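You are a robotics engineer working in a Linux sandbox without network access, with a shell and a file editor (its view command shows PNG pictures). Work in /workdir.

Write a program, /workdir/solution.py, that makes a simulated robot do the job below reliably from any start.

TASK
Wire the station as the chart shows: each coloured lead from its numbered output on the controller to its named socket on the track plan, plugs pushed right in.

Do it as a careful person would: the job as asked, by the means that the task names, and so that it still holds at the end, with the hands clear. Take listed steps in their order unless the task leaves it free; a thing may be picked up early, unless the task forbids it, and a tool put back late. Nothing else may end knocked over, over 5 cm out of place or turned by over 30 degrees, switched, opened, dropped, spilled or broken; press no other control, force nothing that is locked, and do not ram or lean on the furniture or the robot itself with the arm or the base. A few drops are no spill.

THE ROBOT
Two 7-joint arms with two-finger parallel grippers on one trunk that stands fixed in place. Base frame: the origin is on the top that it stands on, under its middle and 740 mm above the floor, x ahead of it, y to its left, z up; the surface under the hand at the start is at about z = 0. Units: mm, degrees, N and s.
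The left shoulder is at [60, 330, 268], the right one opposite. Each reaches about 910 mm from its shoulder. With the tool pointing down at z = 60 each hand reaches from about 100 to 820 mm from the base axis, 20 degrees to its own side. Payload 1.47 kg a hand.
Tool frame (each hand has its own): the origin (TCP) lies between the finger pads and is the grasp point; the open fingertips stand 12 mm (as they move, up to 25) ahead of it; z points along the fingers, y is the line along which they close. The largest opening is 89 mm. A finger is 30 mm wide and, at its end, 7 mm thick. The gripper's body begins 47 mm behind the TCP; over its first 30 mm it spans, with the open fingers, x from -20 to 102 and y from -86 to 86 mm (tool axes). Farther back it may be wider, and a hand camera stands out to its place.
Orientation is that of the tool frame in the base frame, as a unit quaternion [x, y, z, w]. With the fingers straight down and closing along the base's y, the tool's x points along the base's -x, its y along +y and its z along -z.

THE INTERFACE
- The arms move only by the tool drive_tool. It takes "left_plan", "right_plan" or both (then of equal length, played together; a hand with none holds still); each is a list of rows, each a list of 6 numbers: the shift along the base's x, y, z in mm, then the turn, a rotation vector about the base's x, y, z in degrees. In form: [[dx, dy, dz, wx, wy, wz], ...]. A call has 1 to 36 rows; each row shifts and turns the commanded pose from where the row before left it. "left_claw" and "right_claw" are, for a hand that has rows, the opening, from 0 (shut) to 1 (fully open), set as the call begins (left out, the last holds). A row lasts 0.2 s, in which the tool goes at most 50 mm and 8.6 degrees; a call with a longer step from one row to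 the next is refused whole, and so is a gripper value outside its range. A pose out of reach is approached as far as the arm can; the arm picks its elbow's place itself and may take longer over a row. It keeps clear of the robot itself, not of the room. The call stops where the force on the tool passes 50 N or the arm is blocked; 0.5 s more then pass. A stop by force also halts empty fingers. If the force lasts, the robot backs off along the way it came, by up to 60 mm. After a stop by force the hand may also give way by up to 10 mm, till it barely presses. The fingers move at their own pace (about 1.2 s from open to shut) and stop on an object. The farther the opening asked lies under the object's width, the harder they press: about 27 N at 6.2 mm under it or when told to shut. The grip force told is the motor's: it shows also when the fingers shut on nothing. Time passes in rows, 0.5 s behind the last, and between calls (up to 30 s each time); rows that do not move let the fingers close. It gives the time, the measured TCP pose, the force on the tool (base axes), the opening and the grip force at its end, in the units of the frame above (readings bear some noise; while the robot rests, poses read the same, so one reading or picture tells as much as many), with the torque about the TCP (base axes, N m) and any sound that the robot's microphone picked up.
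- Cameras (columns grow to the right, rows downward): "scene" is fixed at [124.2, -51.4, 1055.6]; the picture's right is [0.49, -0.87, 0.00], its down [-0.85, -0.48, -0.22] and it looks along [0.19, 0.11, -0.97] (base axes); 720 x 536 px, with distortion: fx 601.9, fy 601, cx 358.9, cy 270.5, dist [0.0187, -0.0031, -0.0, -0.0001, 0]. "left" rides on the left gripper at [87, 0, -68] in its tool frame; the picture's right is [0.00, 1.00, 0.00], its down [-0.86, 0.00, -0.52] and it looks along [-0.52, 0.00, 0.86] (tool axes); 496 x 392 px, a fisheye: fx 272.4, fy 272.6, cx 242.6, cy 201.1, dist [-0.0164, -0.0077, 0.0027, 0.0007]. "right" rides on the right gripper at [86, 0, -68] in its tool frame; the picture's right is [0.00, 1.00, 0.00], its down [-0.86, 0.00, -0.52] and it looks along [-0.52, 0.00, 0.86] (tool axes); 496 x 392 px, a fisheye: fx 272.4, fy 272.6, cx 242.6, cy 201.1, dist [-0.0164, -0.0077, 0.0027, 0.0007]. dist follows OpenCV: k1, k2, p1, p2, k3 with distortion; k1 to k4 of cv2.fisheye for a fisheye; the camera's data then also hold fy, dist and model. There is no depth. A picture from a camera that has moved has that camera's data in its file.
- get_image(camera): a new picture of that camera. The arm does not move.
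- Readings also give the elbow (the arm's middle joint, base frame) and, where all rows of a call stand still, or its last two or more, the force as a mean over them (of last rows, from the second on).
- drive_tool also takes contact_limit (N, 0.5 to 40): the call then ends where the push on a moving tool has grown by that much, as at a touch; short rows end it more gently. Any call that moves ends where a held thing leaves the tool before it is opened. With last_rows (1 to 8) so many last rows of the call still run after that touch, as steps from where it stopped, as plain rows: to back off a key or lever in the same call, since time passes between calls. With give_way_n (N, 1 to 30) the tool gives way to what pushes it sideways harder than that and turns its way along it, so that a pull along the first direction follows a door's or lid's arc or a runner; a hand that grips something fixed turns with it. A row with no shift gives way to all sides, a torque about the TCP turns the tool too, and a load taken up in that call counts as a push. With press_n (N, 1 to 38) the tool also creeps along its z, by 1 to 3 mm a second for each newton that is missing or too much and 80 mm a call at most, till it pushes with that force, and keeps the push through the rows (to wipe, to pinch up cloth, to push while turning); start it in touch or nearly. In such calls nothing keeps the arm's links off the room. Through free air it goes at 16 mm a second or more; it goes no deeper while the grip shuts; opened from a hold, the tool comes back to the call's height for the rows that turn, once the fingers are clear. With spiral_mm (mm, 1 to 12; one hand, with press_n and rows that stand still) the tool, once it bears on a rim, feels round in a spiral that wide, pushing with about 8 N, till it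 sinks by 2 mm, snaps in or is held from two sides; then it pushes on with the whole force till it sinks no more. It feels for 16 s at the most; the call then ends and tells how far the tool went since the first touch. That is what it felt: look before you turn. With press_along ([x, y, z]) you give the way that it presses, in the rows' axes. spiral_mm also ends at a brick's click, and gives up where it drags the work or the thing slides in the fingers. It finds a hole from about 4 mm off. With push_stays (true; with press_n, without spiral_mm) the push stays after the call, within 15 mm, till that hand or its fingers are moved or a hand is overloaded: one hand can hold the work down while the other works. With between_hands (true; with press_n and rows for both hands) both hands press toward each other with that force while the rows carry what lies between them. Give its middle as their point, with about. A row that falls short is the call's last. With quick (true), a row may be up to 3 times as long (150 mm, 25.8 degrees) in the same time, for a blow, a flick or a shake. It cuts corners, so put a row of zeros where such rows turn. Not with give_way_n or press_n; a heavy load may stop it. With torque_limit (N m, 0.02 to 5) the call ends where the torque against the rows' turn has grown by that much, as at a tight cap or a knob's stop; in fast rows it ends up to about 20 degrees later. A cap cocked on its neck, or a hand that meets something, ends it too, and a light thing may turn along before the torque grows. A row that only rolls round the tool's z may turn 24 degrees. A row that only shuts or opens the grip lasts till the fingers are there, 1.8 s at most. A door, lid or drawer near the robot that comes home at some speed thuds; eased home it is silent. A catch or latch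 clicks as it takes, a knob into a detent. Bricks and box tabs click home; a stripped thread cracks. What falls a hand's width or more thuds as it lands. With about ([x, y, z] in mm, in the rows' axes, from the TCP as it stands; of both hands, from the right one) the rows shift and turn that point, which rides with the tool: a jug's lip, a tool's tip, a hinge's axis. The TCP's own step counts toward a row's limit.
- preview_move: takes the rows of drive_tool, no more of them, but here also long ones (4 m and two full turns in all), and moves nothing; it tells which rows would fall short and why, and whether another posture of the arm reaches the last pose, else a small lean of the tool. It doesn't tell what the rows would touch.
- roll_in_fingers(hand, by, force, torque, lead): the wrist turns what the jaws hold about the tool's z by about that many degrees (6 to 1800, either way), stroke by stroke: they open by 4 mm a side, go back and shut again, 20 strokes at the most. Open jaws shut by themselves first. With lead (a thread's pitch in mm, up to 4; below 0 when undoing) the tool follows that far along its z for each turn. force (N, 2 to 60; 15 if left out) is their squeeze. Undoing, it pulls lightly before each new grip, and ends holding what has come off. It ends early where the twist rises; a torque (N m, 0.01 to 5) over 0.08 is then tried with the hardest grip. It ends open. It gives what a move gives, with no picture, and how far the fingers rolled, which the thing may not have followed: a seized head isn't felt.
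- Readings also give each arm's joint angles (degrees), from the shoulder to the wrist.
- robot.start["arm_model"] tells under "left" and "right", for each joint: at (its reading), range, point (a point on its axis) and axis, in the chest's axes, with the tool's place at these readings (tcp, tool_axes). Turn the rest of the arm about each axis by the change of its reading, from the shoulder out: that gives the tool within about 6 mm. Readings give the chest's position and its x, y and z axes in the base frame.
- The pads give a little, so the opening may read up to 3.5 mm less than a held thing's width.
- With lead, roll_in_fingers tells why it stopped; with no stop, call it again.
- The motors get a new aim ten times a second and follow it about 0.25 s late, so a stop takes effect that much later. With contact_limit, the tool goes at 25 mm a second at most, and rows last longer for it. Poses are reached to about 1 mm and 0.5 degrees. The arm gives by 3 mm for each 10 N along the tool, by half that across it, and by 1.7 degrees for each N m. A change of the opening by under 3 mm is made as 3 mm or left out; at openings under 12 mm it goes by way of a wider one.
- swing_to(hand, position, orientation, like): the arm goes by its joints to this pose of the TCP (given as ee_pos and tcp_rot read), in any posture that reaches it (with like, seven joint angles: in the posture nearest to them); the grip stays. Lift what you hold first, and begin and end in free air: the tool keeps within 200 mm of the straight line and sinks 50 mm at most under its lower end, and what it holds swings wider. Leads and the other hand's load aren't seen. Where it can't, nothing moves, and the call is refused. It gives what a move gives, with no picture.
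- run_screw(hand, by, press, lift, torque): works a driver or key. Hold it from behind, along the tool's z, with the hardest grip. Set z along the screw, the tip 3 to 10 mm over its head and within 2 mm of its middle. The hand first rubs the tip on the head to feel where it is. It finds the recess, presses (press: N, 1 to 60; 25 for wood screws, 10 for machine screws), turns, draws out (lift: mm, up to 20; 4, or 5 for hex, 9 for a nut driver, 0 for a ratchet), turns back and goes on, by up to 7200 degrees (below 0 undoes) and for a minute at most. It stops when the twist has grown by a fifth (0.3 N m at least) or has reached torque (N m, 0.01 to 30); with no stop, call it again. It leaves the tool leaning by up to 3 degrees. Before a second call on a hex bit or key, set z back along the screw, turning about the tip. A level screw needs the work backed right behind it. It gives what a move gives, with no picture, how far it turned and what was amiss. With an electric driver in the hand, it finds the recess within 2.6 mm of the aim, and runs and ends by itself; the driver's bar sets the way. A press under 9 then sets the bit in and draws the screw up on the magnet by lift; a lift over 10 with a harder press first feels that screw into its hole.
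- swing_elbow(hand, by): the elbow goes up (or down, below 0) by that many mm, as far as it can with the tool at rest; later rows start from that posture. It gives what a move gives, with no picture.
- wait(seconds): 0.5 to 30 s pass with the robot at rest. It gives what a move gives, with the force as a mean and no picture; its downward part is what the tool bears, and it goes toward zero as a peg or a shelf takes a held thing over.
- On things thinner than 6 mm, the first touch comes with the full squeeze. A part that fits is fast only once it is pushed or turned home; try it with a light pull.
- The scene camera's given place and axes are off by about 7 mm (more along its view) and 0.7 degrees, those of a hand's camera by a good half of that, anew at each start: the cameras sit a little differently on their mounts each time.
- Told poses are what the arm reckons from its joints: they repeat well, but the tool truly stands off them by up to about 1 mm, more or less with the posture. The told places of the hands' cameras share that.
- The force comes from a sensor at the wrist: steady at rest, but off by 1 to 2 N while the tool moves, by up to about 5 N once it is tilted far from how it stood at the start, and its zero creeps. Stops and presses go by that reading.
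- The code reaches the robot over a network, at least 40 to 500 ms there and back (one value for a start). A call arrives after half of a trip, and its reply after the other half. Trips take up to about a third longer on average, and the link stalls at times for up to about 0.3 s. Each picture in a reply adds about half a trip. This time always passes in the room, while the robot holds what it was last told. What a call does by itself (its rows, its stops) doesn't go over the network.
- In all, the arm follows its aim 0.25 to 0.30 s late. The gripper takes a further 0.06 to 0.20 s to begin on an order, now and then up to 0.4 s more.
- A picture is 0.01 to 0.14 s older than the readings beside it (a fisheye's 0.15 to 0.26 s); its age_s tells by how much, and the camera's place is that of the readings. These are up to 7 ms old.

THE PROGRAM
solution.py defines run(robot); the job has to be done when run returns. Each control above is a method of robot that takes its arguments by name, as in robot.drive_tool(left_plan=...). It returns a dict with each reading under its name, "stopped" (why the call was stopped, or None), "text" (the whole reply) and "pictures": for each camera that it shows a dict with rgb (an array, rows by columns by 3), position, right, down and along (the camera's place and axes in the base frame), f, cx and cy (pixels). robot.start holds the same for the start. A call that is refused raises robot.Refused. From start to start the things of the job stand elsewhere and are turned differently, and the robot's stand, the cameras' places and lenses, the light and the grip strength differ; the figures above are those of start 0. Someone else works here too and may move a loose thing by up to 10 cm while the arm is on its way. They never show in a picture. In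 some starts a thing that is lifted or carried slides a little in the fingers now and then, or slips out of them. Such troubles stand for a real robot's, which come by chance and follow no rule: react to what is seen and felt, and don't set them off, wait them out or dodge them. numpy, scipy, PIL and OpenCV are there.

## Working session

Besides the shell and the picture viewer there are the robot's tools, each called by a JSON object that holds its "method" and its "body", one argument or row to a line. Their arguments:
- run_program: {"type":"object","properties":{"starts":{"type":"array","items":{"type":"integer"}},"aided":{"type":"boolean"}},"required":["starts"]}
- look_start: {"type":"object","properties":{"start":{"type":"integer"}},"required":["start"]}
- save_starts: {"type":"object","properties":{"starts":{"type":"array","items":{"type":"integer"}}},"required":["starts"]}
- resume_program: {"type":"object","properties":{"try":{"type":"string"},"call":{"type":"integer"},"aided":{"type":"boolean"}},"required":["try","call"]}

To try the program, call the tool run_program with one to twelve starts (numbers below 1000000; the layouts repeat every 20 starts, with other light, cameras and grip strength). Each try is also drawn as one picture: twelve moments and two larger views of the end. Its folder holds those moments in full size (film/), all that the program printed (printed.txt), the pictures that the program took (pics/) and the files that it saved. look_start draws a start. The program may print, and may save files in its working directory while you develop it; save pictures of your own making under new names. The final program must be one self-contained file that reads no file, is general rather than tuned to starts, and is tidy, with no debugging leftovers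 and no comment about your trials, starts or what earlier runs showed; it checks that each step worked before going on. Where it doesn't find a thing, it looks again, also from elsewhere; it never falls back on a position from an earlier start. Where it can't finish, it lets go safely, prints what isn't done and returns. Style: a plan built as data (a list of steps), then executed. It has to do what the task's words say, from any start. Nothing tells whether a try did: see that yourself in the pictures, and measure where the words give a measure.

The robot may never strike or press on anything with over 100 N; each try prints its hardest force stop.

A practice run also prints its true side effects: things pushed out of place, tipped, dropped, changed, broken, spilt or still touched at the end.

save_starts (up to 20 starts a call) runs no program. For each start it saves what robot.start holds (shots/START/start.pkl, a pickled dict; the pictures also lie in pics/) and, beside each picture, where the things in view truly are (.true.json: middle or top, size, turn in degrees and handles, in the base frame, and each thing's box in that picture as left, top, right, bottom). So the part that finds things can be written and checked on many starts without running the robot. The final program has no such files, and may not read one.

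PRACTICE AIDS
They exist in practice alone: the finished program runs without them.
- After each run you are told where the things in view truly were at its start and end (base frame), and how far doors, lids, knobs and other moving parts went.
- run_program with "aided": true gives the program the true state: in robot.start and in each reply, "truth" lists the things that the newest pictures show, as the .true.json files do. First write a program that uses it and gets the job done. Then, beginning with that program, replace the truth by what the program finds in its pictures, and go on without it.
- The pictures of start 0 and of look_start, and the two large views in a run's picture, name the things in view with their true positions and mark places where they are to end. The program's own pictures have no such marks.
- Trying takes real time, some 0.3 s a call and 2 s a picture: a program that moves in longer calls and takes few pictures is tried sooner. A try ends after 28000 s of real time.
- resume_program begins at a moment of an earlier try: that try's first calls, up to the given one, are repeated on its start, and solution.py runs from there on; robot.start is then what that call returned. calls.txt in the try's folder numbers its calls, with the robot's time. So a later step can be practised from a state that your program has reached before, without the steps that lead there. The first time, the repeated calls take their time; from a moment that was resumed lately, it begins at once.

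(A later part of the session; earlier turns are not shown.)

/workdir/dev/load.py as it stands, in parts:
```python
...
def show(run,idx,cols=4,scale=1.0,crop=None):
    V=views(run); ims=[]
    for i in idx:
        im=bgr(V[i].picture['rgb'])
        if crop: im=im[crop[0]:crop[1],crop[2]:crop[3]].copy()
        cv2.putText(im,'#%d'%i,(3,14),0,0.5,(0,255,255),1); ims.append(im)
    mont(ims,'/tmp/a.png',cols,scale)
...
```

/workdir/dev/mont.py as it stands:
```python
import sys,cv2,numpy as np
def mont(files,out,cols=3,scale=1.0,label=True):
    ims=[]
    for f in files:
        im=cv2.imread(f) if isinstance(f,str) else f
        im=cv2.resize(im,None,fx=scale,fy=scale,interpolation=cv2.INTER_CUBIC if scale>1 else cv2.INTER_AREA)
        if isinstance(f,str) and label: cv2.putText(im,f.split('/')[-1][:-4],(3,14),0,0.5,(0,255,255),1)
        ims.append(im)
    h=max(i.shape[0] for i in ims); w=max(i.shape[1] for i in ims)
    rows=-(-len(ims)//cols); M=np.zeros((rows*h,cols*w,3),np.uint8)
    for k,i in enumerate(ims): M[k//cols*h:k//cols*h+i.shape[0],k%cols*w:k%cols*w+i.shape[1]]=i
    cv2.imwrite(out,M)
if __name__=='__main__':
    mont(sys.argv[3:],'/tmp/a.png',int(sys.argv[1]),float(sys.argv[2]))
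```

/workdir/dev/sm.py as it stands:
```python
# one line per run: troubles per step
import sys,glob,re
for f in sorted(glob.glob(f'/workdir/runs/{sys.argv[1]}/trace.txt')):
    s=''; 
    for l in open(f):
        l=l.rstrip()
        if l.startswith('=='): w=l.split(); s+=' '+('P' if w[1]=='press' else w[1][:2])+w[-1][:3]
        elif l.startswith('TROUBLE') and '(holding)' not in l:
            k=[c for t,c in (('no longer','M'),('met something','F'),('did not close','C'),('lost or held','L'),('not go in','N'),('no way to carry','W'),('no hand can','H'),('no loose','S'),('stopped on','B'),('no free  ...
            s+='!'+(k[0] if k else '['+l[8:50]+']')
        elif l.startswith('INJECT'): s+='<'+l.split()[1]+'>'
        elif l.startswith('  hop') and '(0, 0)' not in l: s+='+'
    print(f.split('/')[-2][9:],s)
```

{"method": "run_program", "body": {
  "starts": [164,165,166,167,168,169,172,176,177,183,187,207]
}}

```text
start 164: the program ran to its end; ended at 1363 s after 565 calls; force stops 0; side effects: none; picture: runs/039_start164/film.png
truly, at the start (base frame, mm): red lead middle [384.0, -239.0, 14.0]; red plug middle [273.0, -229.0, 18.0], turned 94.0 degrees; red plug middle [275.0, -262.0, 18.0], turned 94.0 degrees; blue lead middle [355.0, 238.0, 14.0]; blue plug middle [244.0, 247.0, 18.0], turned 94.0 degrees; blue plug middle [246.0, 214.0, 18.0], turned 94.0 degrees; yellow lead middle [393.0, -379.0, 14.0]; yellow plug middle [282.0, -369.0, 18.0], turned 94.0 degrees; yellow plug middle [284.0, -402.0, 18.0], turned 94.0 degrees; green lead middle [359.0, 170.0, 14.0]; green plug middle [248.0, 180.0, 18.0], turned 94.0 degrees; green plug middle [250.0, 147.0, 18.0], turned 94.0 degrees; white lead middle [351.0, 304.0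, 14.0]; white plug middle [240.0, 314.0, 18.0], turned 94.0 degrees; white plug middle [242.0, 281.0, 18.0], turned 94.0 degrees; purple lead middle [389.0, -309.0, 14.0]
truly, at the end (base frame, mm): red lead middle [331.0, -69.0, 66.0]; red plug middle [380.0, -34.0, 51.0], turned 82.0 degrees; red plug middle [265.0, 1.0, 61.0], turned 123.0 degrees; blue lead middle [373.0, 35.0, 68.0]; blue plug middle [420.0, -26.0, 51.0], turned -11.0 degrees; blue plug middle [260.0, 85.0, 61.0], turned 108.0 degrees; yellow lead middle [340.0, -72.0, 99.0]; yellow plug middle [453.0, -114.0, 51.0], turned 18.0 degrees; yellow plug middle [262.0, 43.0, 61.0], turned 108.0 degrees; green lead middle [336.0, 11.0, 70.0]; green plug middle [270.0, -82.0, 62.0], turned 4.0 degrees; green plug middle [375.0, 51.0, 51.0], turned 48.0 degrees; white lead middle [365.0, -50.0, 91.0]; white plug middle [385.0, -118.0, 51.0], turned 34.0 degrees; white plug middle [268.0, -41.0, 61.0], turned 109.0 degrees; purple lead middle [356.0, -109.0, 87.0]
The station is wired.
cpu 52 t 1363 calls 551

start 165: the program ran to its end; ended at 1171 s after 579 calls; force stops 0; side effects: none; picture: runs/039_start165/film.png
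truly, at the start (base frame, mm): red lead middle [321.0, -198.0, 14.0]; red plug middle [211.0, -179.0, 18.0], turned 88.0 degrees; red plug middle [210.0, -212.0, 18.0], turned 88.0 degrees; blue lead middle [334.0, 279.0, 14.0]; blue plug middle [224.0, 298.0, 18.0], turned 88.0 degrees; blue plug middle [223.0, 265.0, 18.0], turned 88.0 degrees; yellow lead middle [317.0, -339.0, 14.0]; yellow plug middle [207.0, -319.0, 18.0], turned 88.0 degrees; yellow plug middle [206.0, -352.0, 18.0], turned 88.0 degrees; green lead middle [332.0, 211.0, 14.0]; green plug middle [222.0, 231.0, 18.0], turned 88.0 degrees; green plug middle [221.0, 198.0, 18.0], turned 88.0 degrees; white lead middle [335.0, 345.0, 14.0]; white plug middle [226.0, 365.0, 18.0], turned 88.0 degrees; white plug middle [225.0, 332.0, 18.0], turned 88.0 degrees; purple lead middle [319.0, -269.0, 14.0]
truly, at the end (base frame, mm): red lead middle [271.0, -34.0, 94.0]; red plug middle [335.0, 6.0, 51.0], turned 62.0 degrees; red plug middle [223.0, 51.0, 61.0], turned 73.0 degrees; blue lead middle [334.0, 76.0, 68.0]; blue plug middle [375.0, 10.0, 51.0], turned -17.0 degrees; blue plug middle [226.0, 135.0, 61.0], turned 103.0 degrees; yellow lead middle [288.0, -29.0, 104.0]; yellow plug middle [401.0, -80.0, 51.0], turned 13.0 degrees; yellow plug middle [225.0, 93.0, 61.0], turned 88.0 degrees; green lead middle [294.0, 57.0, 69.0]; green plug middle [221.0, -33.0, 61.0], turned 14.0 degrees; green plug middle [337.0, 91.0, 52.0], turned 43.0 degrees; white lead middle [319.0, -18.0, 97.0]; white plug middle [333.0, -79.0, 51.0], turned 29.0 degrees; white plug middle [222.0, 9.0, 61.0], turned 118.0 degrees; purple lead middle [311.0, -75.0, 77.0]
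The station is wired.
cpu 52 t 1171 calls 565

start 166: the program ran to its end; ended at 1393 s after 577 calls; force stops 0; side effects: none; picture: runs/039_start166/film.png
truly, at the start (base frame, mm): red lead middle [369.0, -146.0, 14.0]; red plug middle [259.0, -126.0, 18.0], turned 88.0 degrees; red plug middle [258.0, -159.0, 18.0], turned 88.0 degrees; blue lead middle [387.0, 330.0, 14.0]; blue plug middle [278.0, 351.0, 18.0], turned 88.0 degrees; blue plug middle [277.0, 318.0, 18.0], turned 88.0 degrees; yellow lead middle [363.0, -287.0, 14.0]; yellow plug middle [254.0, -266.0, 18.0], turned 88.0 degrees; yellow plug middle [253.0, -299.0, 18.0], turned 88.0 degrees; green lead middle [385.0, 263.0, 14.0]; green plug middle [275.0, 284.0, 18.0], turned 88.0 degrees; green plug middle [274.0, 251.0, 18.0], turned 88.0 degrees; white lead middle [390.0, 397.0, 14.0]; white plug middle [281.0, 418.0, 18.0], turned 88.0 degrees; white plug middle [279.0, 385.0, 18.0], turned 88.0 degrees; purple lead middle [366.0, -217.0, 14.0]
truly, at the end (base frame, mm): red lead middle [333.0, 28.0, 67.0]; red plug middle [386.0, 58.0, 51.0], turned 77.0 degrees; red plug middle [274.0, 104.0, 61.0], turned 117.0 degrees; blue lead middle [380.0, 128.0, 67.0]; blue plug middle [426.0, 61.0, 51.0], turned -18.0 degrees; blue plug middle [278.0, 188.0, 61.0], turned 132.0 degrees; yellow lead middle [342.0, 25.0, 101.0]; yellow plug middle [450.0, -30.0, 51.0], turned 12.0 degrees; yellow plug middle [276.0, 146.0, 61.0], turned 103.0 degrees; green lead middle [346.0, 109.0, 70.0]; green plug middle [271.0, 21.0, 61.0], turned -3.0 degrees; green plug middle [389.0, 143.0, 51.0], turned 42.0 degrees; white lead middle [370.0, 43.0, 92.0]; white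 plug middle [382.0, -27.0, 51.0], turned 27.0 degrees; white plug middle [273.0, 62.0, 61.0], turned 103.0 degrees; purple lead middle [354.0, -12.0, 90.0]
The station is wired.
cpu 53 t 1392 calls 563

start 167: the program ran to its end; ended at 1286 s after 599 calls; force stops 0; side effects: none; picture: runs/039_start167/film.png
truly, at the start (base frame, mm): red lead middle [288.0, -150.0, 14.0]; red plug middle [178.0, -133.0, 18.0], turned 90.0 degrees; red plug middle [178.0, -166.0, 18.0], turned 90.0 degrees; blue lead middle [288.0, 327.0, 14.0]; blue plug middle [178.0, 344.0, 18.0], turned 90.0 degrees; blue plug middle [178.0, 311.0, 18.0], turned 90.0 degrees; yellow lead middle [289.0, -290.0, 14.0]; yellow plug middle [178.0, -273.0, 18.0], turned 90.0 degrees; yellow plug middle [178.0, -306.0, 18.0], turned 90.0 degrees; green lead middle [288.0, 260.0, 14.0]; green plug middle [178.0, 277.0, 18.0], turned 90.0 degrees; green plug middle [178.0, 244.0, 18.0], turned 90.0 degrees; white lead middle [288.0, 394.0, 14.0]; white plug middle [178.0, 411.0, 18.0], turned 90.0 degrees; white plug middle [178.0, 378.0, 18.0], turned 90.0 degrees; purple lead middle [289.0, -220.0, 14.0]
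truly, at the end (base frame, mm): red lead middle [232.0, 15.0, 85.0]; red plug middle [297.0, 55.0, 51.0], turned 64.0 degrees; red plug middle [184.0, 97.0, 61.0], turned 89.0 degrees; blue lead middle [293.0, 127.0, 71.0]; blue plug middle [337.0, 60.0, 51.0], turned 30.0 degrees; blue plug middle [184.0, 181.0, 61.0], turned 134.0 degrees; yellow lead middle [253.0, 21.0, 99.0]; yellow plug middle [365.0, -30.0, 51.0], turned 14.0 degrees; yellow plug middle [184.0, 139.0, 62.0], turned 104.0 degrees; green lead middle [252.0, 78.0, 88.0]; green plug middle [184.0, 13.0, 61.0], turned 45.0 degrees; green plug middle [297.0, 140.0, 52.0], turned 73.0 degrees; white lead middle [277.0, 46.0, 94.0]; white plug middle [297.0, -30.0, 52.0], turned 31.0 degrees; white plug middle [184.0, 55.0, 61.0], turned 76.0 degrees; purple lead middle [276.0, -26.0, 77.0]
The station is wired.
cpu 56 t 1286 calls 585

start 168: the program ran to its end; ended at 1306 s after 573 calls; force stops 0; side effects: none; picture: runs/039_start168/film.png
truly, at the start (base frame, mm): red lead middle [358.0, -139.0, 14.0]; red plug middle [248.0, -121.0, 18.0], turned 90.0 degrees; red plug middle [248.0, -154.0, 18.0], turned 90.0 degrees; blue lead middle [361.0, 339.0, 14.0]; blue plug middle [251.0, 356.0, 18.0], turned 90.0 degrees; blue plug middle [251.0, 323.0, 18.0], turned 90.0 degrees; yellow lead middle [357.0, -279.0, 14.0]; yellow plug middle [247.0, -261.0, 18.0], turned 90.0 degrees; yellow plug middle [247.0, -294.0, 18.0], turned 90.0 degrees; green lead middle [361.0, 271.0, 14.0]; green plug middle [251.0, 289.0, 18.0], turned 90.0 degrees; green plug middle [251.0, 256.0, 18.0], turned 90.0 degrees; white lead middle [362.0, 405.0, 14.0]; white plug middle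 [252.0, 423.0, 18.0], turned 90.0 degrees; white plug middle [252.0, 390.0, 18.0], turned 90.0 degrees; purple lead middle [358.0, -209.0, 14.0]
truly, at the end (base frame, mm): red lead middle [306.0, 30.0, 82.0]; red plug middle [368.0, 66.0, 51.0], turned 63.0 degrees; red plug middle [256.0, 109.0, 62.0], turned 120.0 degrees; blue lead middle [366.0, 135.0, 67.0]; blue plug middle [408.0, 71.0, 51.0], turned -15.0 degrees; blue plug middle [256.0, 193.0, 62.0], turned 103.0 degrees; yellow lead middle [325.0, 32.0, 100.0]; yellow plug middle [435.0, -19.0, 51.0], turned 14.0 degrees; yellow plug middle [256.0, 151.0, 62.0], turned 120.0 degrees; green lead middle [325.0, 114.0, 66.0]; green plug middle [255.0, 25.0, 61.0], turned -15.0 degrees; green plug middle [369.0, 151.0, 51.0], turned 45.0 degrees; white lead middle [351.0, 51.0, 91.0]; white plug middle [367.0, -19.0, 51.0], turned 30.0 degrees; white plug middle [255.0, 67.0, 62.0], turned 90.0 degrees; purple lead middle [348.0, -15.0, 77.0]
The station is wired.
cpu 55 t 1306 calls 559

start 169: the program ran to its end; ended at 1304 s after 565 calls; force stops 0; side effects: none; picture: runs/039_start169/film.png
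truly, at the start (base frame, mm): red lead middle [327.0, -246.0, 14.0]; red plug middle [218.0, -225.0, 18.0], turned 88.0 degrees; red plug middle [217.0, -257.0, 18.0], turned 88.0 degrees; blue lead middle [347.0, 231.0, 14.0]; blue plug middle [238.0, 252.0, 18.0], turned 88.0 degrees; blue plug middle [237.0, 219.0, 18.0], turned 88.0 degrees; yellow lead middle [322.0, -386.0, 14.0]; yellow plug middle [212.0, -364.0, 18.0], turned 88.0 degrees; yellow plug middle [211.0, -397.0, 18.0], turned 88.0 degrees; green lead middle [344.0, 164.0, 14.0]; green plug middle [235.0, 185.0, 18.0], turned 88.0 degrees; green plug middle [234.0, 152.0, 18.0], turned 88.0 degrees; white lead middle [350.0, 298.0, 14.0]; white plug middle [241.0, 319.0, 18.0], turned 88.0 degrees; white plug middle [239.0, 286.0, 18.0], turned 88.0 degrees; purple lead middle [325.0, -316.0, 14.0]
truly, at the end (base frame, mm): red lead middle [288.0, -70.0, 74.0]; red plug middle [345.0, -41.0, 51.0], turned 77.0 degrees; red plug middle [234.0, 5.0, 61.0], turned 117.0 degrees; blue lead middle [346.0, 26.0, 72.0]; blue plug middle [385.0, -38.0, 52.0], turned -18.0 degrees; blue plug middle [237.0, 89.0, 61.0], turned 87.0 degrees; yellow lead middle [298.0, -76.0, 105.0]; yellow plug middle [409.0, -129.0, 51.0], turned 12.0 degrees; yellow plug middle [235.0, 47.0, 61.0], turned 73.0 degrees; green lead middle [300.0, 13.0, 69.0]; green plug middle [230.0, -78.0, 61.0], turned 14.0 degrees; green plug middle [348.0, 44.0, 51.0], turned 42.0 degrees; white lead middle [329.0, -55.0, 85.0]; white plug middle [341.0, -126.0, 51.0], turned 28.0 degrees; white plug middle [232.0, -36.0, 61.0], turned 102.0 degrees; purple lead middle [325.0, -124.0, 79.0]
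The station is wired.
cpu 51 t 1304 calls 551

start 172: the program ran to its end; ended at 1219 s after 625 calls; force stops 0; side effects: none; picture: runs/039_start172/film.png
truly, at the start (base frame, mm): red lead middle [338.0, -200.0, 14.0]; red plug middle [228.0, -184.0, 18.0], turned 90.0 degrees; red plug middle [228.0, -216.0, 18.0], turned 90.0 degrees; blue lead middle [338.0, 277.0, 14.0]; blue plug middle [228.0, 293.0, 18.0], turned 90.0 degrees; blue plug middle [228.0, 261.0, 18.0], turned 90.0 degrees; yellow lead middle [339.0, -340.0, 14.0]; yellow plug middle [228.0, -324.0, 18.0], turned 90.0 degrees; yellow plug middle [228.0, -356.0, 18.0], turned 90.0 degrees; green lead middle [338.0, 210.0, 14.0]; green plug middle [228.0, 226.0, 18.0], turned 90.0 degrees; green plug middle [228.0, 193.0, 18.0], turned 90.0 degrees; white lead middle [338.0, 344.0, 14.0]; white plug middle [228.0, 360.0, 18.0], turned 90.0 degrees; white plug middle [228.0, 327.0, 18.0], turned 90.0 degrees; purple lead middle [339.0, -270.0, 14.0]
truly, at the end (base frame, mm): red lead middle [296.0, -28.0, 66.0]; red plug middle [347.0, 5.0, 51.0], turned 79.0 degrees; red plug middle [234.0, 47.0, 61.0], turned 134.0 degrees; blue lead middle [339.0, 76.0, 69.0]; blue plug middle [387.0, 10.0, 51.0], turned -16.0 degrees; blue plug middle [234.0, 131.0, 61.0], turned 104.0 degrees; yellow lead middle [304.0, -31.0, 97.0]; yellow plug middle [415.0, -80.0, 51.0], turned 14.0 degrees; yellow plug middle [234.0, 89.0, 61.0], turned 90.0 degrees; green lead middle [304.0, 55.0, 70.0]; green plug middle [234.0, -37.0, 61.0], turned 16.0 degrees; green plug middle [347.0, 90.0, 52.0], turned 44.0 degrees; white lead middle [334.0, -16.0, 76.0]; white plug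 middle [347.0, -80.0, 51.0], turned 15.0 degrees; white plug middle [234.0, 5.0, 61.0], turned 120.0 degrees; purple lead middle [318.0, -69.0, 79.0]
Could not plug the green lead into output 5: the fingers met something over the plug
Could not plug the green lead into output 5: the fingers met something over the plug
The station is wired.
cpu 56 t 1219 calls 611

start 176: the program ran to its end; ended at 1333 s after 564 calls; force stops 0; side effects: none; picture: runs/039_start176/film.png
truly, at the start (base frame, mm): red lead middle [389.0, -236.0, 14.0]; red plug middle [278.0, -224.0, 18.0], turned 92.0 degrees; red plug middle [280.0, -257.0, 18.0], turned 92.0 degrees; blue lead middle [369.0, 241.0, 14.0]; blue plug middle [259.0, 252.0, 18.0], turned 92.0 degrees; blue plug middle [260.0, 219.0, 18.0], turned 92.0 degrees; yellow lead middle [395.0, -377.0, 14.0]; yellow plug middle [284.0, -364.0, 18.0], turned 92.0 degrees; yellow plug middle [285.0, -397.0, 18.0], turned 92.0 degrees; green lead middle [372.0, 173.0, 14.0]; green plug middle [261.0, 185.0, 18.0], turned 92.0 degrees; green plug middle [263.0, 152.0, 18.0], turned 92.0 degrees; white lead middle [366.0, 307.0, 14.0]; white plug middle [256.0, 319.0, 18.0], turned 92.0 degrees; white plug middle [257.0, 286.0, 18.0], turned 92.0 degrees; purple lead middle [392.0, -307.0, 14.0]
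truly, at the end (base frame, mm): red lead middle [339.0, -67.0, 66.0]; red plug middle [389.0, -31.0, 51.0], turned 80.0 degrees; red plug middle [275.0, 6.0, 61.0], turned 122.0 degrees; blue lead middle [380.0, 24.0, 72.0]; blue plug middle [429.0, -25.0, 51.0], turned -13.0 degrees; blue plug middle [271.0, 90.0, 61.0], turned 106.0 degrees; yellow lead middle [348.0, -68.0, 95.0]; yellow plug middle [461.0, -113.0, 51.0], turned 17.0 degrees; yellow plug middle [273.0, 48.0, 61.0], turned 108.0 degrees; green lead middle [343.0, 18.0, 69.0]; green plug middle [278.0, -78.0, 61.0], turned 3.0 degrees; green plug middle [386.0, 54.0, 51.0], turned 47.0 degrees; white lead middle [376.0, -52.0, 76.0]; white plug middle [393.0, -116.0, 51.0], turned 17.0 degrees; white plug middle [277.0, -36.0, 61.0], turned 107.0 degrees; purple lead middle [363.0, -107.0, 77.0]
The station is wired.
cpu 54 t 1333 calls 550

start 177: the program ran to its end; ended at 1238 s after 629 calls; force stops 0; side effects: none; picture: runs/039_start177/film.png
truly, at the start (base frame, mm): red lead middle [392.0, -87.0, 14.0]; red plug middle [281.0, -76.0, 18.0], turned 93.0 degrees; red plug middle [283.0, -109.0, 18.0], turned 93.0 degrees; blue lead middle [368.0, 390.0, 14.0]; blue plug middle [258.0, 400.0, 18.0], turned 93.0 degrees; blue plug middle [259.0, 367.0, 18.0], turned 93.0 degrees; yellow lead middle [399.0, -227.0, 14.0]; yellow plug middle [288.0, -216.0, 18.0], turned 93.0 degrees; yellow plug middle [290.0, -249.0, 18.0], turned 93.0 degrees; green lead middle [372.0, 322.0, 14.0]; green plug middle [261.0, 334.0, 18.0], turned 93.0 degrees; green plug middle [263.0, 301.0, 18.0], turned 93.0 degrees; white lead middle [365.0, 456.0, 14.0]; white plug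 middle [254.0, 467.0, 18.0], turned 93.0 degrees; white plug middle [256.0, 434.0, 18.0], turned 93.0 degrees; purple lead middle [396.0, -157.0, 14.0]
truly, at the end (base frame, mm): red lead middle [340.0, 82.0, 67.0]; red plug middle [391.0, 118.0, 51.0], turned 66.0 degrees; red plug middle [276.0, 154.0, 61.0], turned 122.0 degrees; blue lead middle [385.0, 190.0, 69.0]; blue plug middle [430.0, 125.0, 51.0], turned 17.0 degrees; blue plug middle [272.0, 238.0, 61.0], turned 152.0 degrees; yellow lead middle [350.0, 81.0, 101.0]; yellow plug middle [463.0, 37.0, 51.0], turned 17.0 degrees; yellow plug middle [274.0, 196.0, 61.0], turned 108.0 degrees; green lead middle [306.0, 179.0, 82.0]; green plug middle [280.0, 71.0, 61.0], turned 108.0 degrees; green plug middle [386.0, 203.0, 51.0], turned 125.0 degrees; white lead middle [368.0, 109.0, 85.0]; white plug middle [395.0, 33.0, 51.0], turned 93.0 degrees; white plug middle [278.0, 113.0, 61.0], turned 107.0 degrees; purple lead middle [365.0, 46.0, 93.0]
The station is wired.
cpu 63 t 1238 calls 597

start 183: the program ran to its end; ended at 1282 s after 572 calls; force stops 0; side effects: none; picture: runs/039_start183/film.png
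truly, at the start (base frame, mm): red lead middle [309.0, -141.0, 14.0]; red plug middle [199.0, -122.0, 18.0], turned 89.0 degrees; red plug middle [198.0, -155.0, 18.0], turned 89.0 degrees; blue lead middle [317.0, 336.0, 14.0]; blue plug middle [207.0, 355.0, 18.0], turned 89.0 degrees; blue plug middle [207.0, 322.0, 18.0], turned 89.0 degrees; yellow lead middle [307.0, -281.0, 14.0]; yellow plug middle [197.0, -262.0, 18.0], turned 89.0 degrees; yellow plug middle [196.0, -295.0, 18.0], turned 89.0 degrees; green lead middle [316.0, 269.0, 14.0]; green plug middle [206.0, 288.0, 18.0], turned 89.0 degrees; green plug middle [206.0, 255.0, 18.0], turned 89.0 degrees; white lead middle [318.0, 403.0, 14.0]; white plug middle [209.0, 422.0, 18.0], turned 89.0 degrees; white plug middle [208.0, 389.0, 18.0], turned 89.0 degrees; purple lead middle [308.0, -211.0, 14.0]
truly, at the end (base frame, mm): red lead middle [270.0, 38.0, 65.0]; red plug middle [321.0, 64.0, 51.0], turned 93.0 degrees; red plug middle [209.0, 108.0, 61.0], turned 148.0 degrees; blue lead middle [319.0, 133.0, 68.0]; blue plug middle [361.0, 68.0, 51.0], turned 14.0 degrees; blue plug middle [210.0, 192.0, 61.0], turned 148.0 degrees; yellow lead middle [276.0, 30.0, 106.0]; yellow plug middle [387.0, -22.0, 51.0], turned 13.0 degrees; yellow plug middle [210.0, 150.0, 61.0], turned 103.0 degrees; green lead middle [299.0, 52.0, 85.0]; green plug middle [208.0, 24.0, 61.0], turned 44.0 degrees; green plug middle [323.0, 149.0, 52.0], turned 74.0 degrees; white lead middle [302.0, 50.0, 86.0]; white plug middle [319.0, -21.0, 51.0], turned 30.0 degrees; white plug middle [208.0, 66.0, 61.0], turned 88.0 degrees; purple lead middle [291.0, -7.0, 88.0]
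The station is wired.
cpu 51 t 1282 calls 558

start 187: the program ran to its end; ended at 1213 s after 630 calls; force stops 0; side effects: none; picture: runs/039_start187/film.png
truly, at the start (base frame, mm): red lead middle [288.0, -150.0, 14.0]; red plug middle [178.0, -134.0, 18.0], turned 90.0 degrees; red plug middle [178.0, -166.0, 18.0], turned 90.0 degrees; blue lead middle [288.0, 327.0, 14.0]; blue plug middle [178.0, 343.0, 18.0], turned 90.0 degrees; blue plug middle [178.0, 311.0, 18.0], turned 90.0 degrees; yellow lead middle [289.0, -290.0, 14.0]; yellow plug middle [178.0, -274.0, 18.0], turned 90.0 degrees; yellow plug middle [178.0, -306.0, 18.0], turned 90.0 degrees; green lead middle [288.0, 260.0, 14.0]; green plug middle [178.0, 276.0, 18.0], turned 90.0 degrees; green plug middle [178.0, 243.0, 18.0], turned 90.0 degrees; white lead middle [288.0, 394.0, 14.0]; white plug middle [178.0, 410.0, 18.0], turned 90.0 degrees; white plug middle [178.0, 377.0, 18.0], turned 90.0 degrees; purple lead middle [289.0, -220.0, 14.0]
truly, at the end (base frame, mm): red lead middle [230.0, 21.0, 77.0]; red plug middle [297.0, 55.0, 51.0], turned 63.0 degrees; red plug middle [184.0, 97.0, 61.0], turned 89.0 degrees; blue lead middle [293.0, 125.0, 70.0]; blue plug middle [337.0, 60.0, 52.0], turned 30.0 degrees; blue plug middle [184.0, 181.0, 61.0], turned 135.0 degrees; yellow lead middle [255.0, 20.0, 102.0]; yellow plug middle [365.0, -30.0, 51.0], turned 15.0 degrees; yellow plug middle [185.0, 139.0, 62.0], turned 105.0 degrees; green lead middle [241.0, 97.0, 96.0]; green plug middle [184.0, 13.0, 61.0], turned 45.0 degrees; green plug middle [297.0, 140.0, 51.0], turned 74.0 degrees; white lead middle [276.0, 18.0, 78.0]; white plug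 middle [297.0, -30.0, 51.0], turned 30.0 degrees; white plug middle [184.0, 55.0, 62.0], turned 75.0 degrees; purple lead middle [281.0, -27.0, 78.0]
The station is wired.
cpu 56 t 1213 calls 616

start 207: the program ran to its end; ended at 1334 s after 665 calls; force stops 0; side effects: none; picture: runs/039_start207/film.png
truly, at the start (base frame, mm): red lead middle [288.0, -150.0, 14.0]; red plug middle [178.0, -134.0, 18.0], turned 90.0 degrees; red plug middle [178.0, -166.0, 18.0], turned 90.0 degrees; blue lead middle [288.0, 327.0, 14.0]; blue plug middle [178.0, 343.0, 18.0], turned 90.0 degrees; blue plug middle [178.0, 311.0, 18.0], turned 90.0 degrees; yellow lead middle [289.0, -290.0, 14.0]; yellow plug middle [178.0, -274.0, 18.0], turned 90.0 degrees; yellow plug middle [178.0, -306.0, 18.0], turned 90.0 degrees; green lead middle [288.0, 260.0, 14.0]; green plug middle [178.0, 276.0, 18.0], turned 90.0 degrees; green plug middle [178.0, 243.0, 18.0], turned 90.0 degrees; white lead middle [288.0, 394.0, 14.0]; white plug middle [178.0, 410.0, 18.0], turned 90.0 degrees; white plug middle [178.0, 377.0, 18.0], turned 90.0 degrees; purple lead middle [289.0, -220.0, 14.0]
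truly, at the end (base frame, mm): red lead middle [244.0, 31.0, 60.0]; red plug middle [297.0, 55.0, 51.0], turned 64.0 degrees; red plug middle [184.0, 97.0, 61.0], turned 179.0 degrees; blue lead middle [294.0, 125.0, 69.0]; blue plug middle [337.0, 60.0, 51.0], turned 30.0 degrees; blue plug middle [184.0, 181.0, 61.0], turned 135.0 degrees; yellow lead middle [244.0, 18.0, 84.0]; yellow plug middle [364.0, -30.0, 52.0], turned 13.0 degrees; yellow plug middle [184.0, 138.0, 62.0], turned 104.0 degrees; green lead middle [236.0, 97.0, 86.0]; green plug middle [184.0, 13.0, 61.0], turned 45.0 degrees; green plug middle [297.0, 140.0, 51.0], turned 74.0 degrees; white lead middle [278.0, 42.0, 79.0]; white plug middle [297.0, -30.0, 51.0], turned 30.0 degrees; white plug middle [184.0, 55.0, 62.0], turned 75.0 degrees; purple lead middle [257.0, -20.0, 69.0]
Could not plug the yellow lead into output 2: the plug does not go in
The station is wired.
cpu 58 t 1334 calls 649
```

```bash
cd /workdir/dev; python3 sm.py '039*'; grep -n "UNHOOK\|NOT SHUT" ../runs/039*/trace.txt | cut -c9-120; for d in ../runs/039*; do grep 'seated?' $d/trace.txt | tail -1 | sed "s/'//g; s/output /o/g" | cut -c10-; done
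```

```text
164  reMAI re3 grWES gr5 bl1 blLOO pu7 puSIG wh4 whEAS yeYAR ye2 orLAM or6
165  grWES gr5 reMAI re3 bl1 blLOO pu7 puSIG wh4 whEAS yeYAR ye2 orLAM or6
166  reMAI re3 grWES gr5 bl1 blLOO pu7 puSIG wh4 whEAS yeYAR ye2 orLAM or6
167  grWES gr5 reMAI re3 bl1 blLOO pu7 puSIG wh4 whEAS yeYAR ye2 orLAM or6+
168  grWES gr5 reMAI re3 bl1 blLOO pu7 puSIG wh4 whEAS yeYAR ye2 orLAM or6
169  reMAI re3 grWES gr5 bl1 blLOO pu7 puSIG wh4 whEAS yeYAR ye2 orLAM or6
172  reMAI re3 grWES gr5!F gr5!F gr5 bl1 blLOO pu7 puSIG wh4 whEAS yeYAR ye2 orLAM or6
176  reMAI re3 grWES gr5 bl1 blLOO pu7 puSIG wh4 whEAS yeYAR ye2 orLAM or6
177  grWES gr5 reMAI re3 bl1 blLOO pu7 puSIG wh4 whEAS yeYAR ye2 orLAM or6
183  reMAI re3 grWES gr5 bl1 blLOO pu7 puSIG wh4 whEAS yeYAR ye2 orLAM or6
187  grWES gr5 reMAI re3 bl1 blLOO pu7 puSIG wh4 whEAS yeYAR ye2 orLAM or6 P3
207  grWES gr5 reMAI re3 bl1 blLOO pu7 puSIG wh4 whEAS yeYAR ye2!N ye2 orLAM or6 P6
039_start176/trace.txt:600:  UNHOOK failed 0 0 False
039_start207/trace.txt:577:  UNHOOK failed 0 0 False
 {MAIN: -1.0, o3: 0.0, LAMPS: 1.0, o6: 1.5, YARD: -1.0, o2: 0.5, WEST: 0.0, o5: 0.5, o1: -0.5, LOOP: 0.5, o7: -0.5, SIGNAL: 0.0, o4: 1.0, EAST: 0.5}
 {MAIN: -1.0, o3: 0.0, LAMPS: 0.5, o6: 0.5, YARD: -0.5, o2: 0.0, WEST: 0.0, o5: 0.0, o1: -1.0, LOOP: 0.5, o7: -1.0, SIGNAL: 1.0, o4: 1.0, EAST: 1.0}
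 {MAIN: -1.5, o3: 0.0, LAMPS: 0.5, o6: 1.0, YARD: -0.5, o2: 0.5, WEST: 0.0, o5: 0.0, o1: -0.5, LOOP: 0.0, o7: -0.5, SIGNAL: 0.5, o4: 0.5, EAST: 0.0}
 {MAIN: -1.5, o3: 0.0, LAMPS: 1.0, o6: 0.5, YARD: -0.5, o2: 0.5, WEST: 0.0, o5: 0.0, o1: -1.0, LOOP: 0.5, o7: -1.0, SIGNAL: 0.5, o4: 0.5, EAST: 0.5}
 {MAIN: -1.5, o3: 0.5, LAMPS: -0.5, o6: 0.5, YARD: -1.0, o2: 1.0, WEST: 0.0, o5: 0.0, o1: -0.5, LOOP: 0.0, o7: -0.5, SIGNAL: 1.0, o4: 1.0, EAST: 1.0}
 {MAIN: -0.5, o3: 0.0, LAMPS: 0.5, o6: 1.0, YARD: 0.5, o2: 0.5, WEST: -0.5, o5: 0.0, o1: -0.5, LOOP: 1.0, o7: -1.0, SIGNAL: 0.5, o4: 0.5, EAST: 0.5}
 {MAIN: -1.0, o3: 0.5, LAMPS: 0.0, o6: 1.0, YARD: 0.0, o2: 0.5, WEST: 0.0, o5: 0.5, o1: -1.0, LOOP: 0.5, o7: -1.0, SIGNAL: 1.0, o4: 0.5, EAST: 1.0}
 {MAIN: -2.0, o3: 0.0, LAMPS: 0.5, o6: 0.5, YARD: -0.5, o2: 0.5, WEST: -0.5, o5: 0.0, o1: -1.0, LOOP: 0.5, o7: -1.0, SIGNAL: 1.0, o4: 1.0, EAST: 1.0}
 {MAIN: -0.5, o3: -0.5, LAMPS: 0.0, o6: 0.5, YARD: 0.0, o2: 1.0, WEST: 1.0, o5: 0.0, o1: -0.5, LOOP: 1.0, o7: -1.0, SIGNAL: 0.5, o4: 0.5, EAST: 0.5}
 {MAIN: -1.0, o3: 0.0, LAMPS: 0.0, o6: 0.5, YARD: -0.5, o2: 0.0, WEST: -0.5, o5: 0.5, o1: -1.0, LOOP: 1.0, o7: -0.5, SIGNAL: 1.0, o4: 0.5, EAST: 0.5}
 {MAIN: -2.0, o3: 0.0, LAMPS: 0.0, o6: 0.5, YARD: 0.0, o2: 0.5, WEST: -2.0, o5: 0.0, o1: -1.0, LOOP: 1.0, o7: -0.5, SIGNAL: 0.5, o4: 1.0, EAST: 0.5}
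 {MAIN: -1.5, o3: 0.0, LAMPS: 0.0, o6: 0.5, YARD: -1.0, o2: 0.5, WEST: -1.0, o5: -0.5, o1: -0.5, LOOP: 0.5, o7: -0.5, SIGNAL: 0.0, o4: 0.5, EAST: 0.0}
```

```bash
cd /workdir/dev; awk '/== yellow output 2/{f=1} /== orange LAMPS/{f=0} f' ../runs/039_start207/trace.txt | grep -v "^   \.[0-9]* t[0-9]* . \(swing\|n=\)" | cut -c1-170 | head -90; echo; awk '/== green output 5/{f=1} /== blue/{f=0} f' ../runs/039_start172/trace.txt | grep -v "^   \.[0-9]* t[0-9]* . \(swing\|n=\)" | cut -c1-170 | head -50
```

```text
== yellow output 2
   .421 r look #63
   .424 r look #64
  plug? yellow 2 [  18.7 -315.7   18.9] yaw 46.3 pitch -8.6  1.00 0.80
   .427 r look #65
   .430 r look #66
  plug? yellow 2 [  18.4 -316.4   16.8] yaw 45.6 pitch -1.8  0.99 0.83
r 0.37 s30 k0 | r 0.59 s35 k0 | r 0.68 s25 k0 | l 0.98 s30 k0
   .437 r look #67
  close look [-1.1 -0.1  0. ] 0.2 0.84
  down to [ 0.1  0.  -1.1] touched -0.1
  carry yaw 15 cost 0.38 best 15
   .444 r look #68
  socket [-0.1  0.5  0. ]
  hop (0, 0)
    push 3.5 short 8.3 [-0.6  0.2] 
    push 9 short 7.8 [-0.6  0.5] 
    push 16 short 3.9 [-0.2  0.7] 
    push 25 short 3.6 [0.1 0.9] 
TROUBLE (holding) the plug does not go in
  carry yaw 46 cost 0.04 best 46
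  UNHOOK failed 0 0 False
  let go at 249 opening 0 
TROUBLE the plug does not go in
== yellow output 2
   .462 r look #69
   .465 r look #70
  plug? yellow 2 [  20.3 -315.4   16.8] yaw 61.6 pitch 0.9  1.00 0.83
r 0.90 s35 k0 | l 1.04 s30 k0 | l 1.22 s35 k0 | r 1.55 s25 k0
   .472 r look #71
  close look [-2.1 -0.4  0. ] -0.1 0.85
  down to [-0.4 -0.3 -1.1] touched -0.0
  carry yaw 15 cost 0.17 best 15
   .479 r look #72
  socket [-0.2  0.3  0. ]
  hop (0, 0)
    push 3.5 short 7.5 [-0.3  0.9] 
    push 9 short 7.2 [-0.6  0.5] 
    push 16 short -2.1 [-0.4  0.5] SNAP
    push 25 short -2.3 [-0.6  0.9] SNAP
  let go at 250 opening 0 

== green output 5
   .148 l look #25
   .151 l look #26
  plug? green 2 [  3.9 221.4  18.5] yaw 331.2 pitch -0.7  1.00 0.86
l 0.14 s30 k0 | l 0.15 s35 k0 | l 0.20 s42 k0 | r 0.43 s30 k0
   .156 l look #27
  close look [ 0.6 -0.   0. ] 0.2 0.86
  let go at 250 opening 0 
TROUBLE the fingers met something over the plug
== green output 5
   .168 l look #28
   .171 l look #29
  plug? green 2 [  4.  221.6  18.4] yaw 331.2 pitch -1.3  1.00 0.85
r 0.43 s30 k0 | r 0.48 s35 k0 | r 0.51 s42 k0 | l 0.60 s42 k0
   .180 r look #30
  close look [-0.5 -0.   0. ] 0.1 0.86
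  let go at 249 opening 0 
TROUBLE the fingers met something over the plug
== green output 5
   .195 l look #31
   .198 l look #32
  plug? green 2 [  4.  221.4  18.8] yaw 331.2 pitch -1.5  1.00 0.85
l 0.69 s35 k0 | l 0.72 s42 k0 | r 0.97 s35 k0 | r 1.01 s42 k0
   .203 l look #33
  close look [0.2 0.1 0. ] -0.2 0.87
  down to [-0.1 -0.2 -0.8] touched 0.2
  carry yaw 15 cost 0.06 best 15
   .210 l look #34
  socket [ 0.2 -0.1  0. ]
  hop (0, 0)
    push 3.5 short 10.1 [ 0.2 -0.2] 
    push 9 short 6.3 [-0.6 -0.3] 
    push 16 short 2.6 [-0.3 -0.5] 
    push 25 short 0.4 [-0.4 -0.8] SNAP
    push 25 short 0.2 [-0.8 -0.7] SNAP
  let go at 250 opening 0 
```

View /workdir/runs/039_start207/film.png

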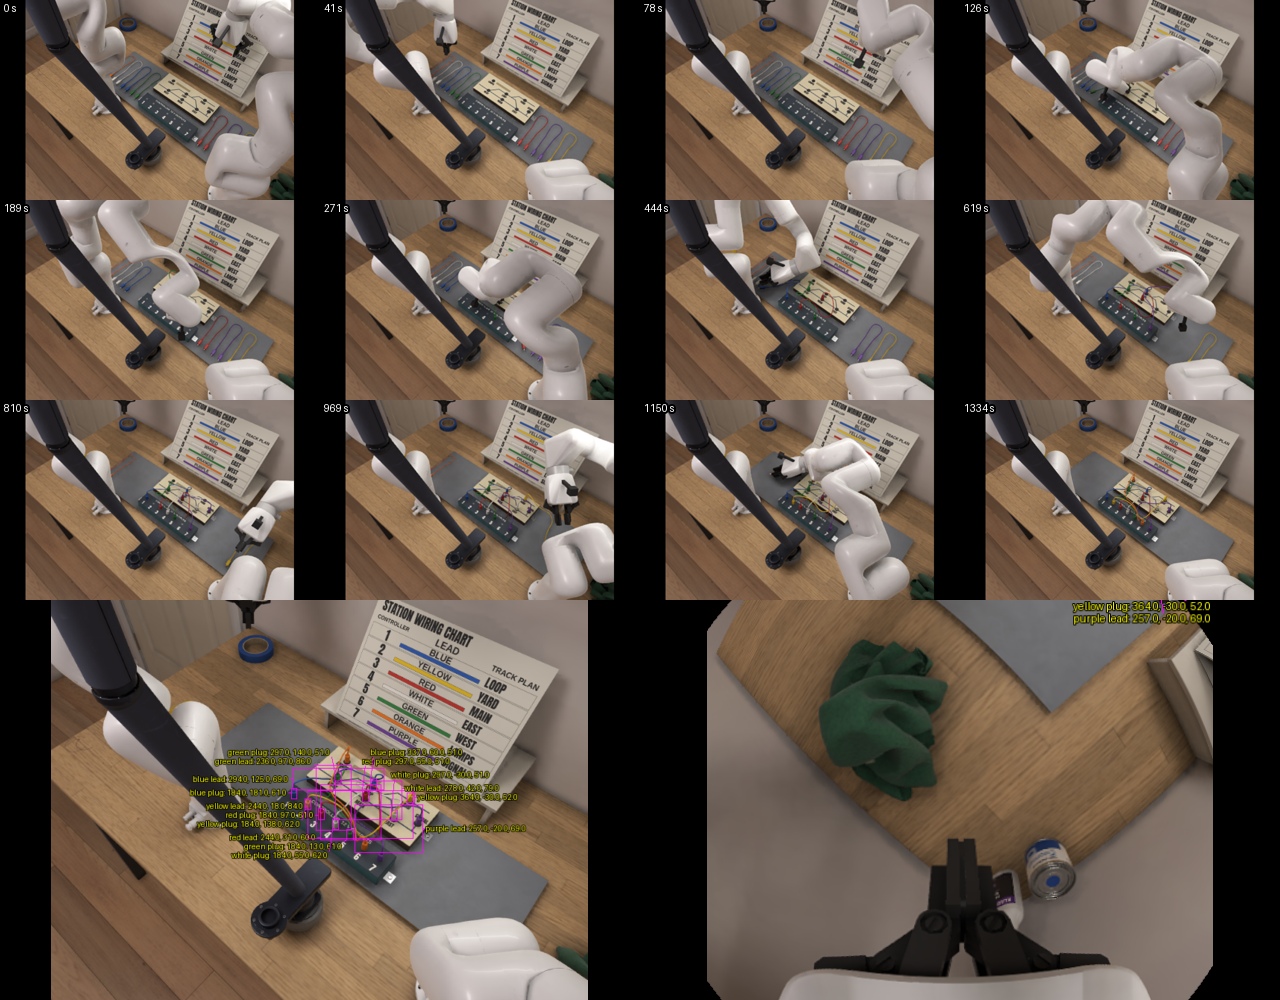

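```bash
cd /workdir/dev; awk '/== green output 5/{f=1} /== blue/{f=0} f' ../runs/039_start172/trace.txt | grep -A5 "close look" | cut -c1-250; python3 - <<'E'
from load import *
show('039_start172',[25,27,30,33],4,1.0)
E
```

```text
  close look [ 0.6 -0.   0. ] 0.2 0.86
   .157 t287 l n=1  at 256.0 216.2 83.2 err -0.4 -0.3 -0.4/0.3 F 0.3 -0.7 -0.5 op 22.4 J [143, -56, -109, 124, -29, 104, -141] 
   .158 t289 l n=4 {'contact_limit': 5} at 255.7 216.3 52.8 err -0.7 -0.2 0.2/0.4 F 0.1 -0.8 -0.6 op 22.4 J [145, -60, -113, 124, -32, 102, -141] 
   .159 t290 l n=2  at 256.5 216.0 52.9 err -0.6 -0.7 0.5/0.3 F 0.0 -0.8 -0.4 op 22.4 J [145, -60, -113, 124, -32, 102, -141] 
   .160 t292 l n=10 {'contact_limit': 3.5} at 256.7 216.5 44.8 err 0.3 -0.0 9.2/0.3 F 0.2 -0.8 0.0 op 22.4 J [145, -60, -114, 124, -33, 101, -141] stopped in row 7 (left hand): the force on the tool changed by as much as was asked; the c
   .161 t293 l n=1  at 256.8 216.5 44.9 err 0.1 0.0 0.1/0.1 F 0.1 -0.9 0.0 op 22.4 J [145, -60, -114, 124, -33, 101, -141] 
--
  close look [-0.5 -0.   0. ] 0.1 0.86
   .181 t330 r n=1  at 256.4 216.9 82.9 err -0.4 0.3 -0.7/0.1 F -0.6 2.1 0.4 op 21.6 J [-2, 84, 76, 97, -23, 55, -87] 
   .182 t332 r n=4 {'contact_limit': 5} at 257.0 217.0 51.9 err 0.2 0.4 -0.7/0.2 F -0.4 2.2 0.3 op 21.6 J [-1, 87, 74, 96, -24, 54, -89] 
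   .183 t333 r n=2  at 256.8 215.9 52.9 err 0.3 -0.4 -0.4/0.2 F -0.5 2.1 0.1 op 21.6 J [-2, 87, 74, 96, -24, 54, -89] 
   .184 t335 r n=10 {'contact_limit': 3.5} at 256.7 216.2 44.6 err -0.1 -0.4 9.0/0.2 F -0.7 1.9 0.5 op 21.6 J [-1, 87, 73, 96, -24, 53, -90] stopped in row 7 (right hand): the force on the tool changed by as much as was asked; the 
   .185 t336 r n=1  at 256.9 216.3 44.8 err 0.2 0.1 0.2/0.1 F -0.4 2.2 0.5 op 21.6 J [-1, 87, 73, 96, -24, 53, -90] 
--
  close look [0.2 0.1 0. ] -0.2 0.87
   .204 t374 l n=1  at 255.5 216.4 84.5 err -0.5 -0.1 -0.2/0.3 F 0.1 -1.0 -0.5 op 21.6 J [141, -47, -108, 129, -26, 97, -146] 
   .205 t375 l n=4 {'contact_limit': 5} at 255.6 216.5 54.0 err -0.4 -0.0 0.3/0.2 F 0.0 -1.0 -0.3 op 21.6 J [144, -51, -113, 128, -30, 95, -146] 
   .206 t378 l n=10 {'contact_limit': 3.5} at 255.9 216.3 38.9 err -0.1 -0.2 2.2/0.2 F 0.1 -1.3 0.4 op 21.6 J [145, -53, -115, 128, -32, 93, -145] stopped in row 10 (left hand): the force on the tool changed by as much as was asked; the 
  down to [-0.1 -0.2 -0.8] touched 0.2
   .207 t379 l n=1  at 255.9 216.4 38.9 err 0.0 0.1 0.0/0.1 F -0.1 -0.8 0.0 op 12.0 J [145, -53, -115, 128, -32, 93, -145] 
```

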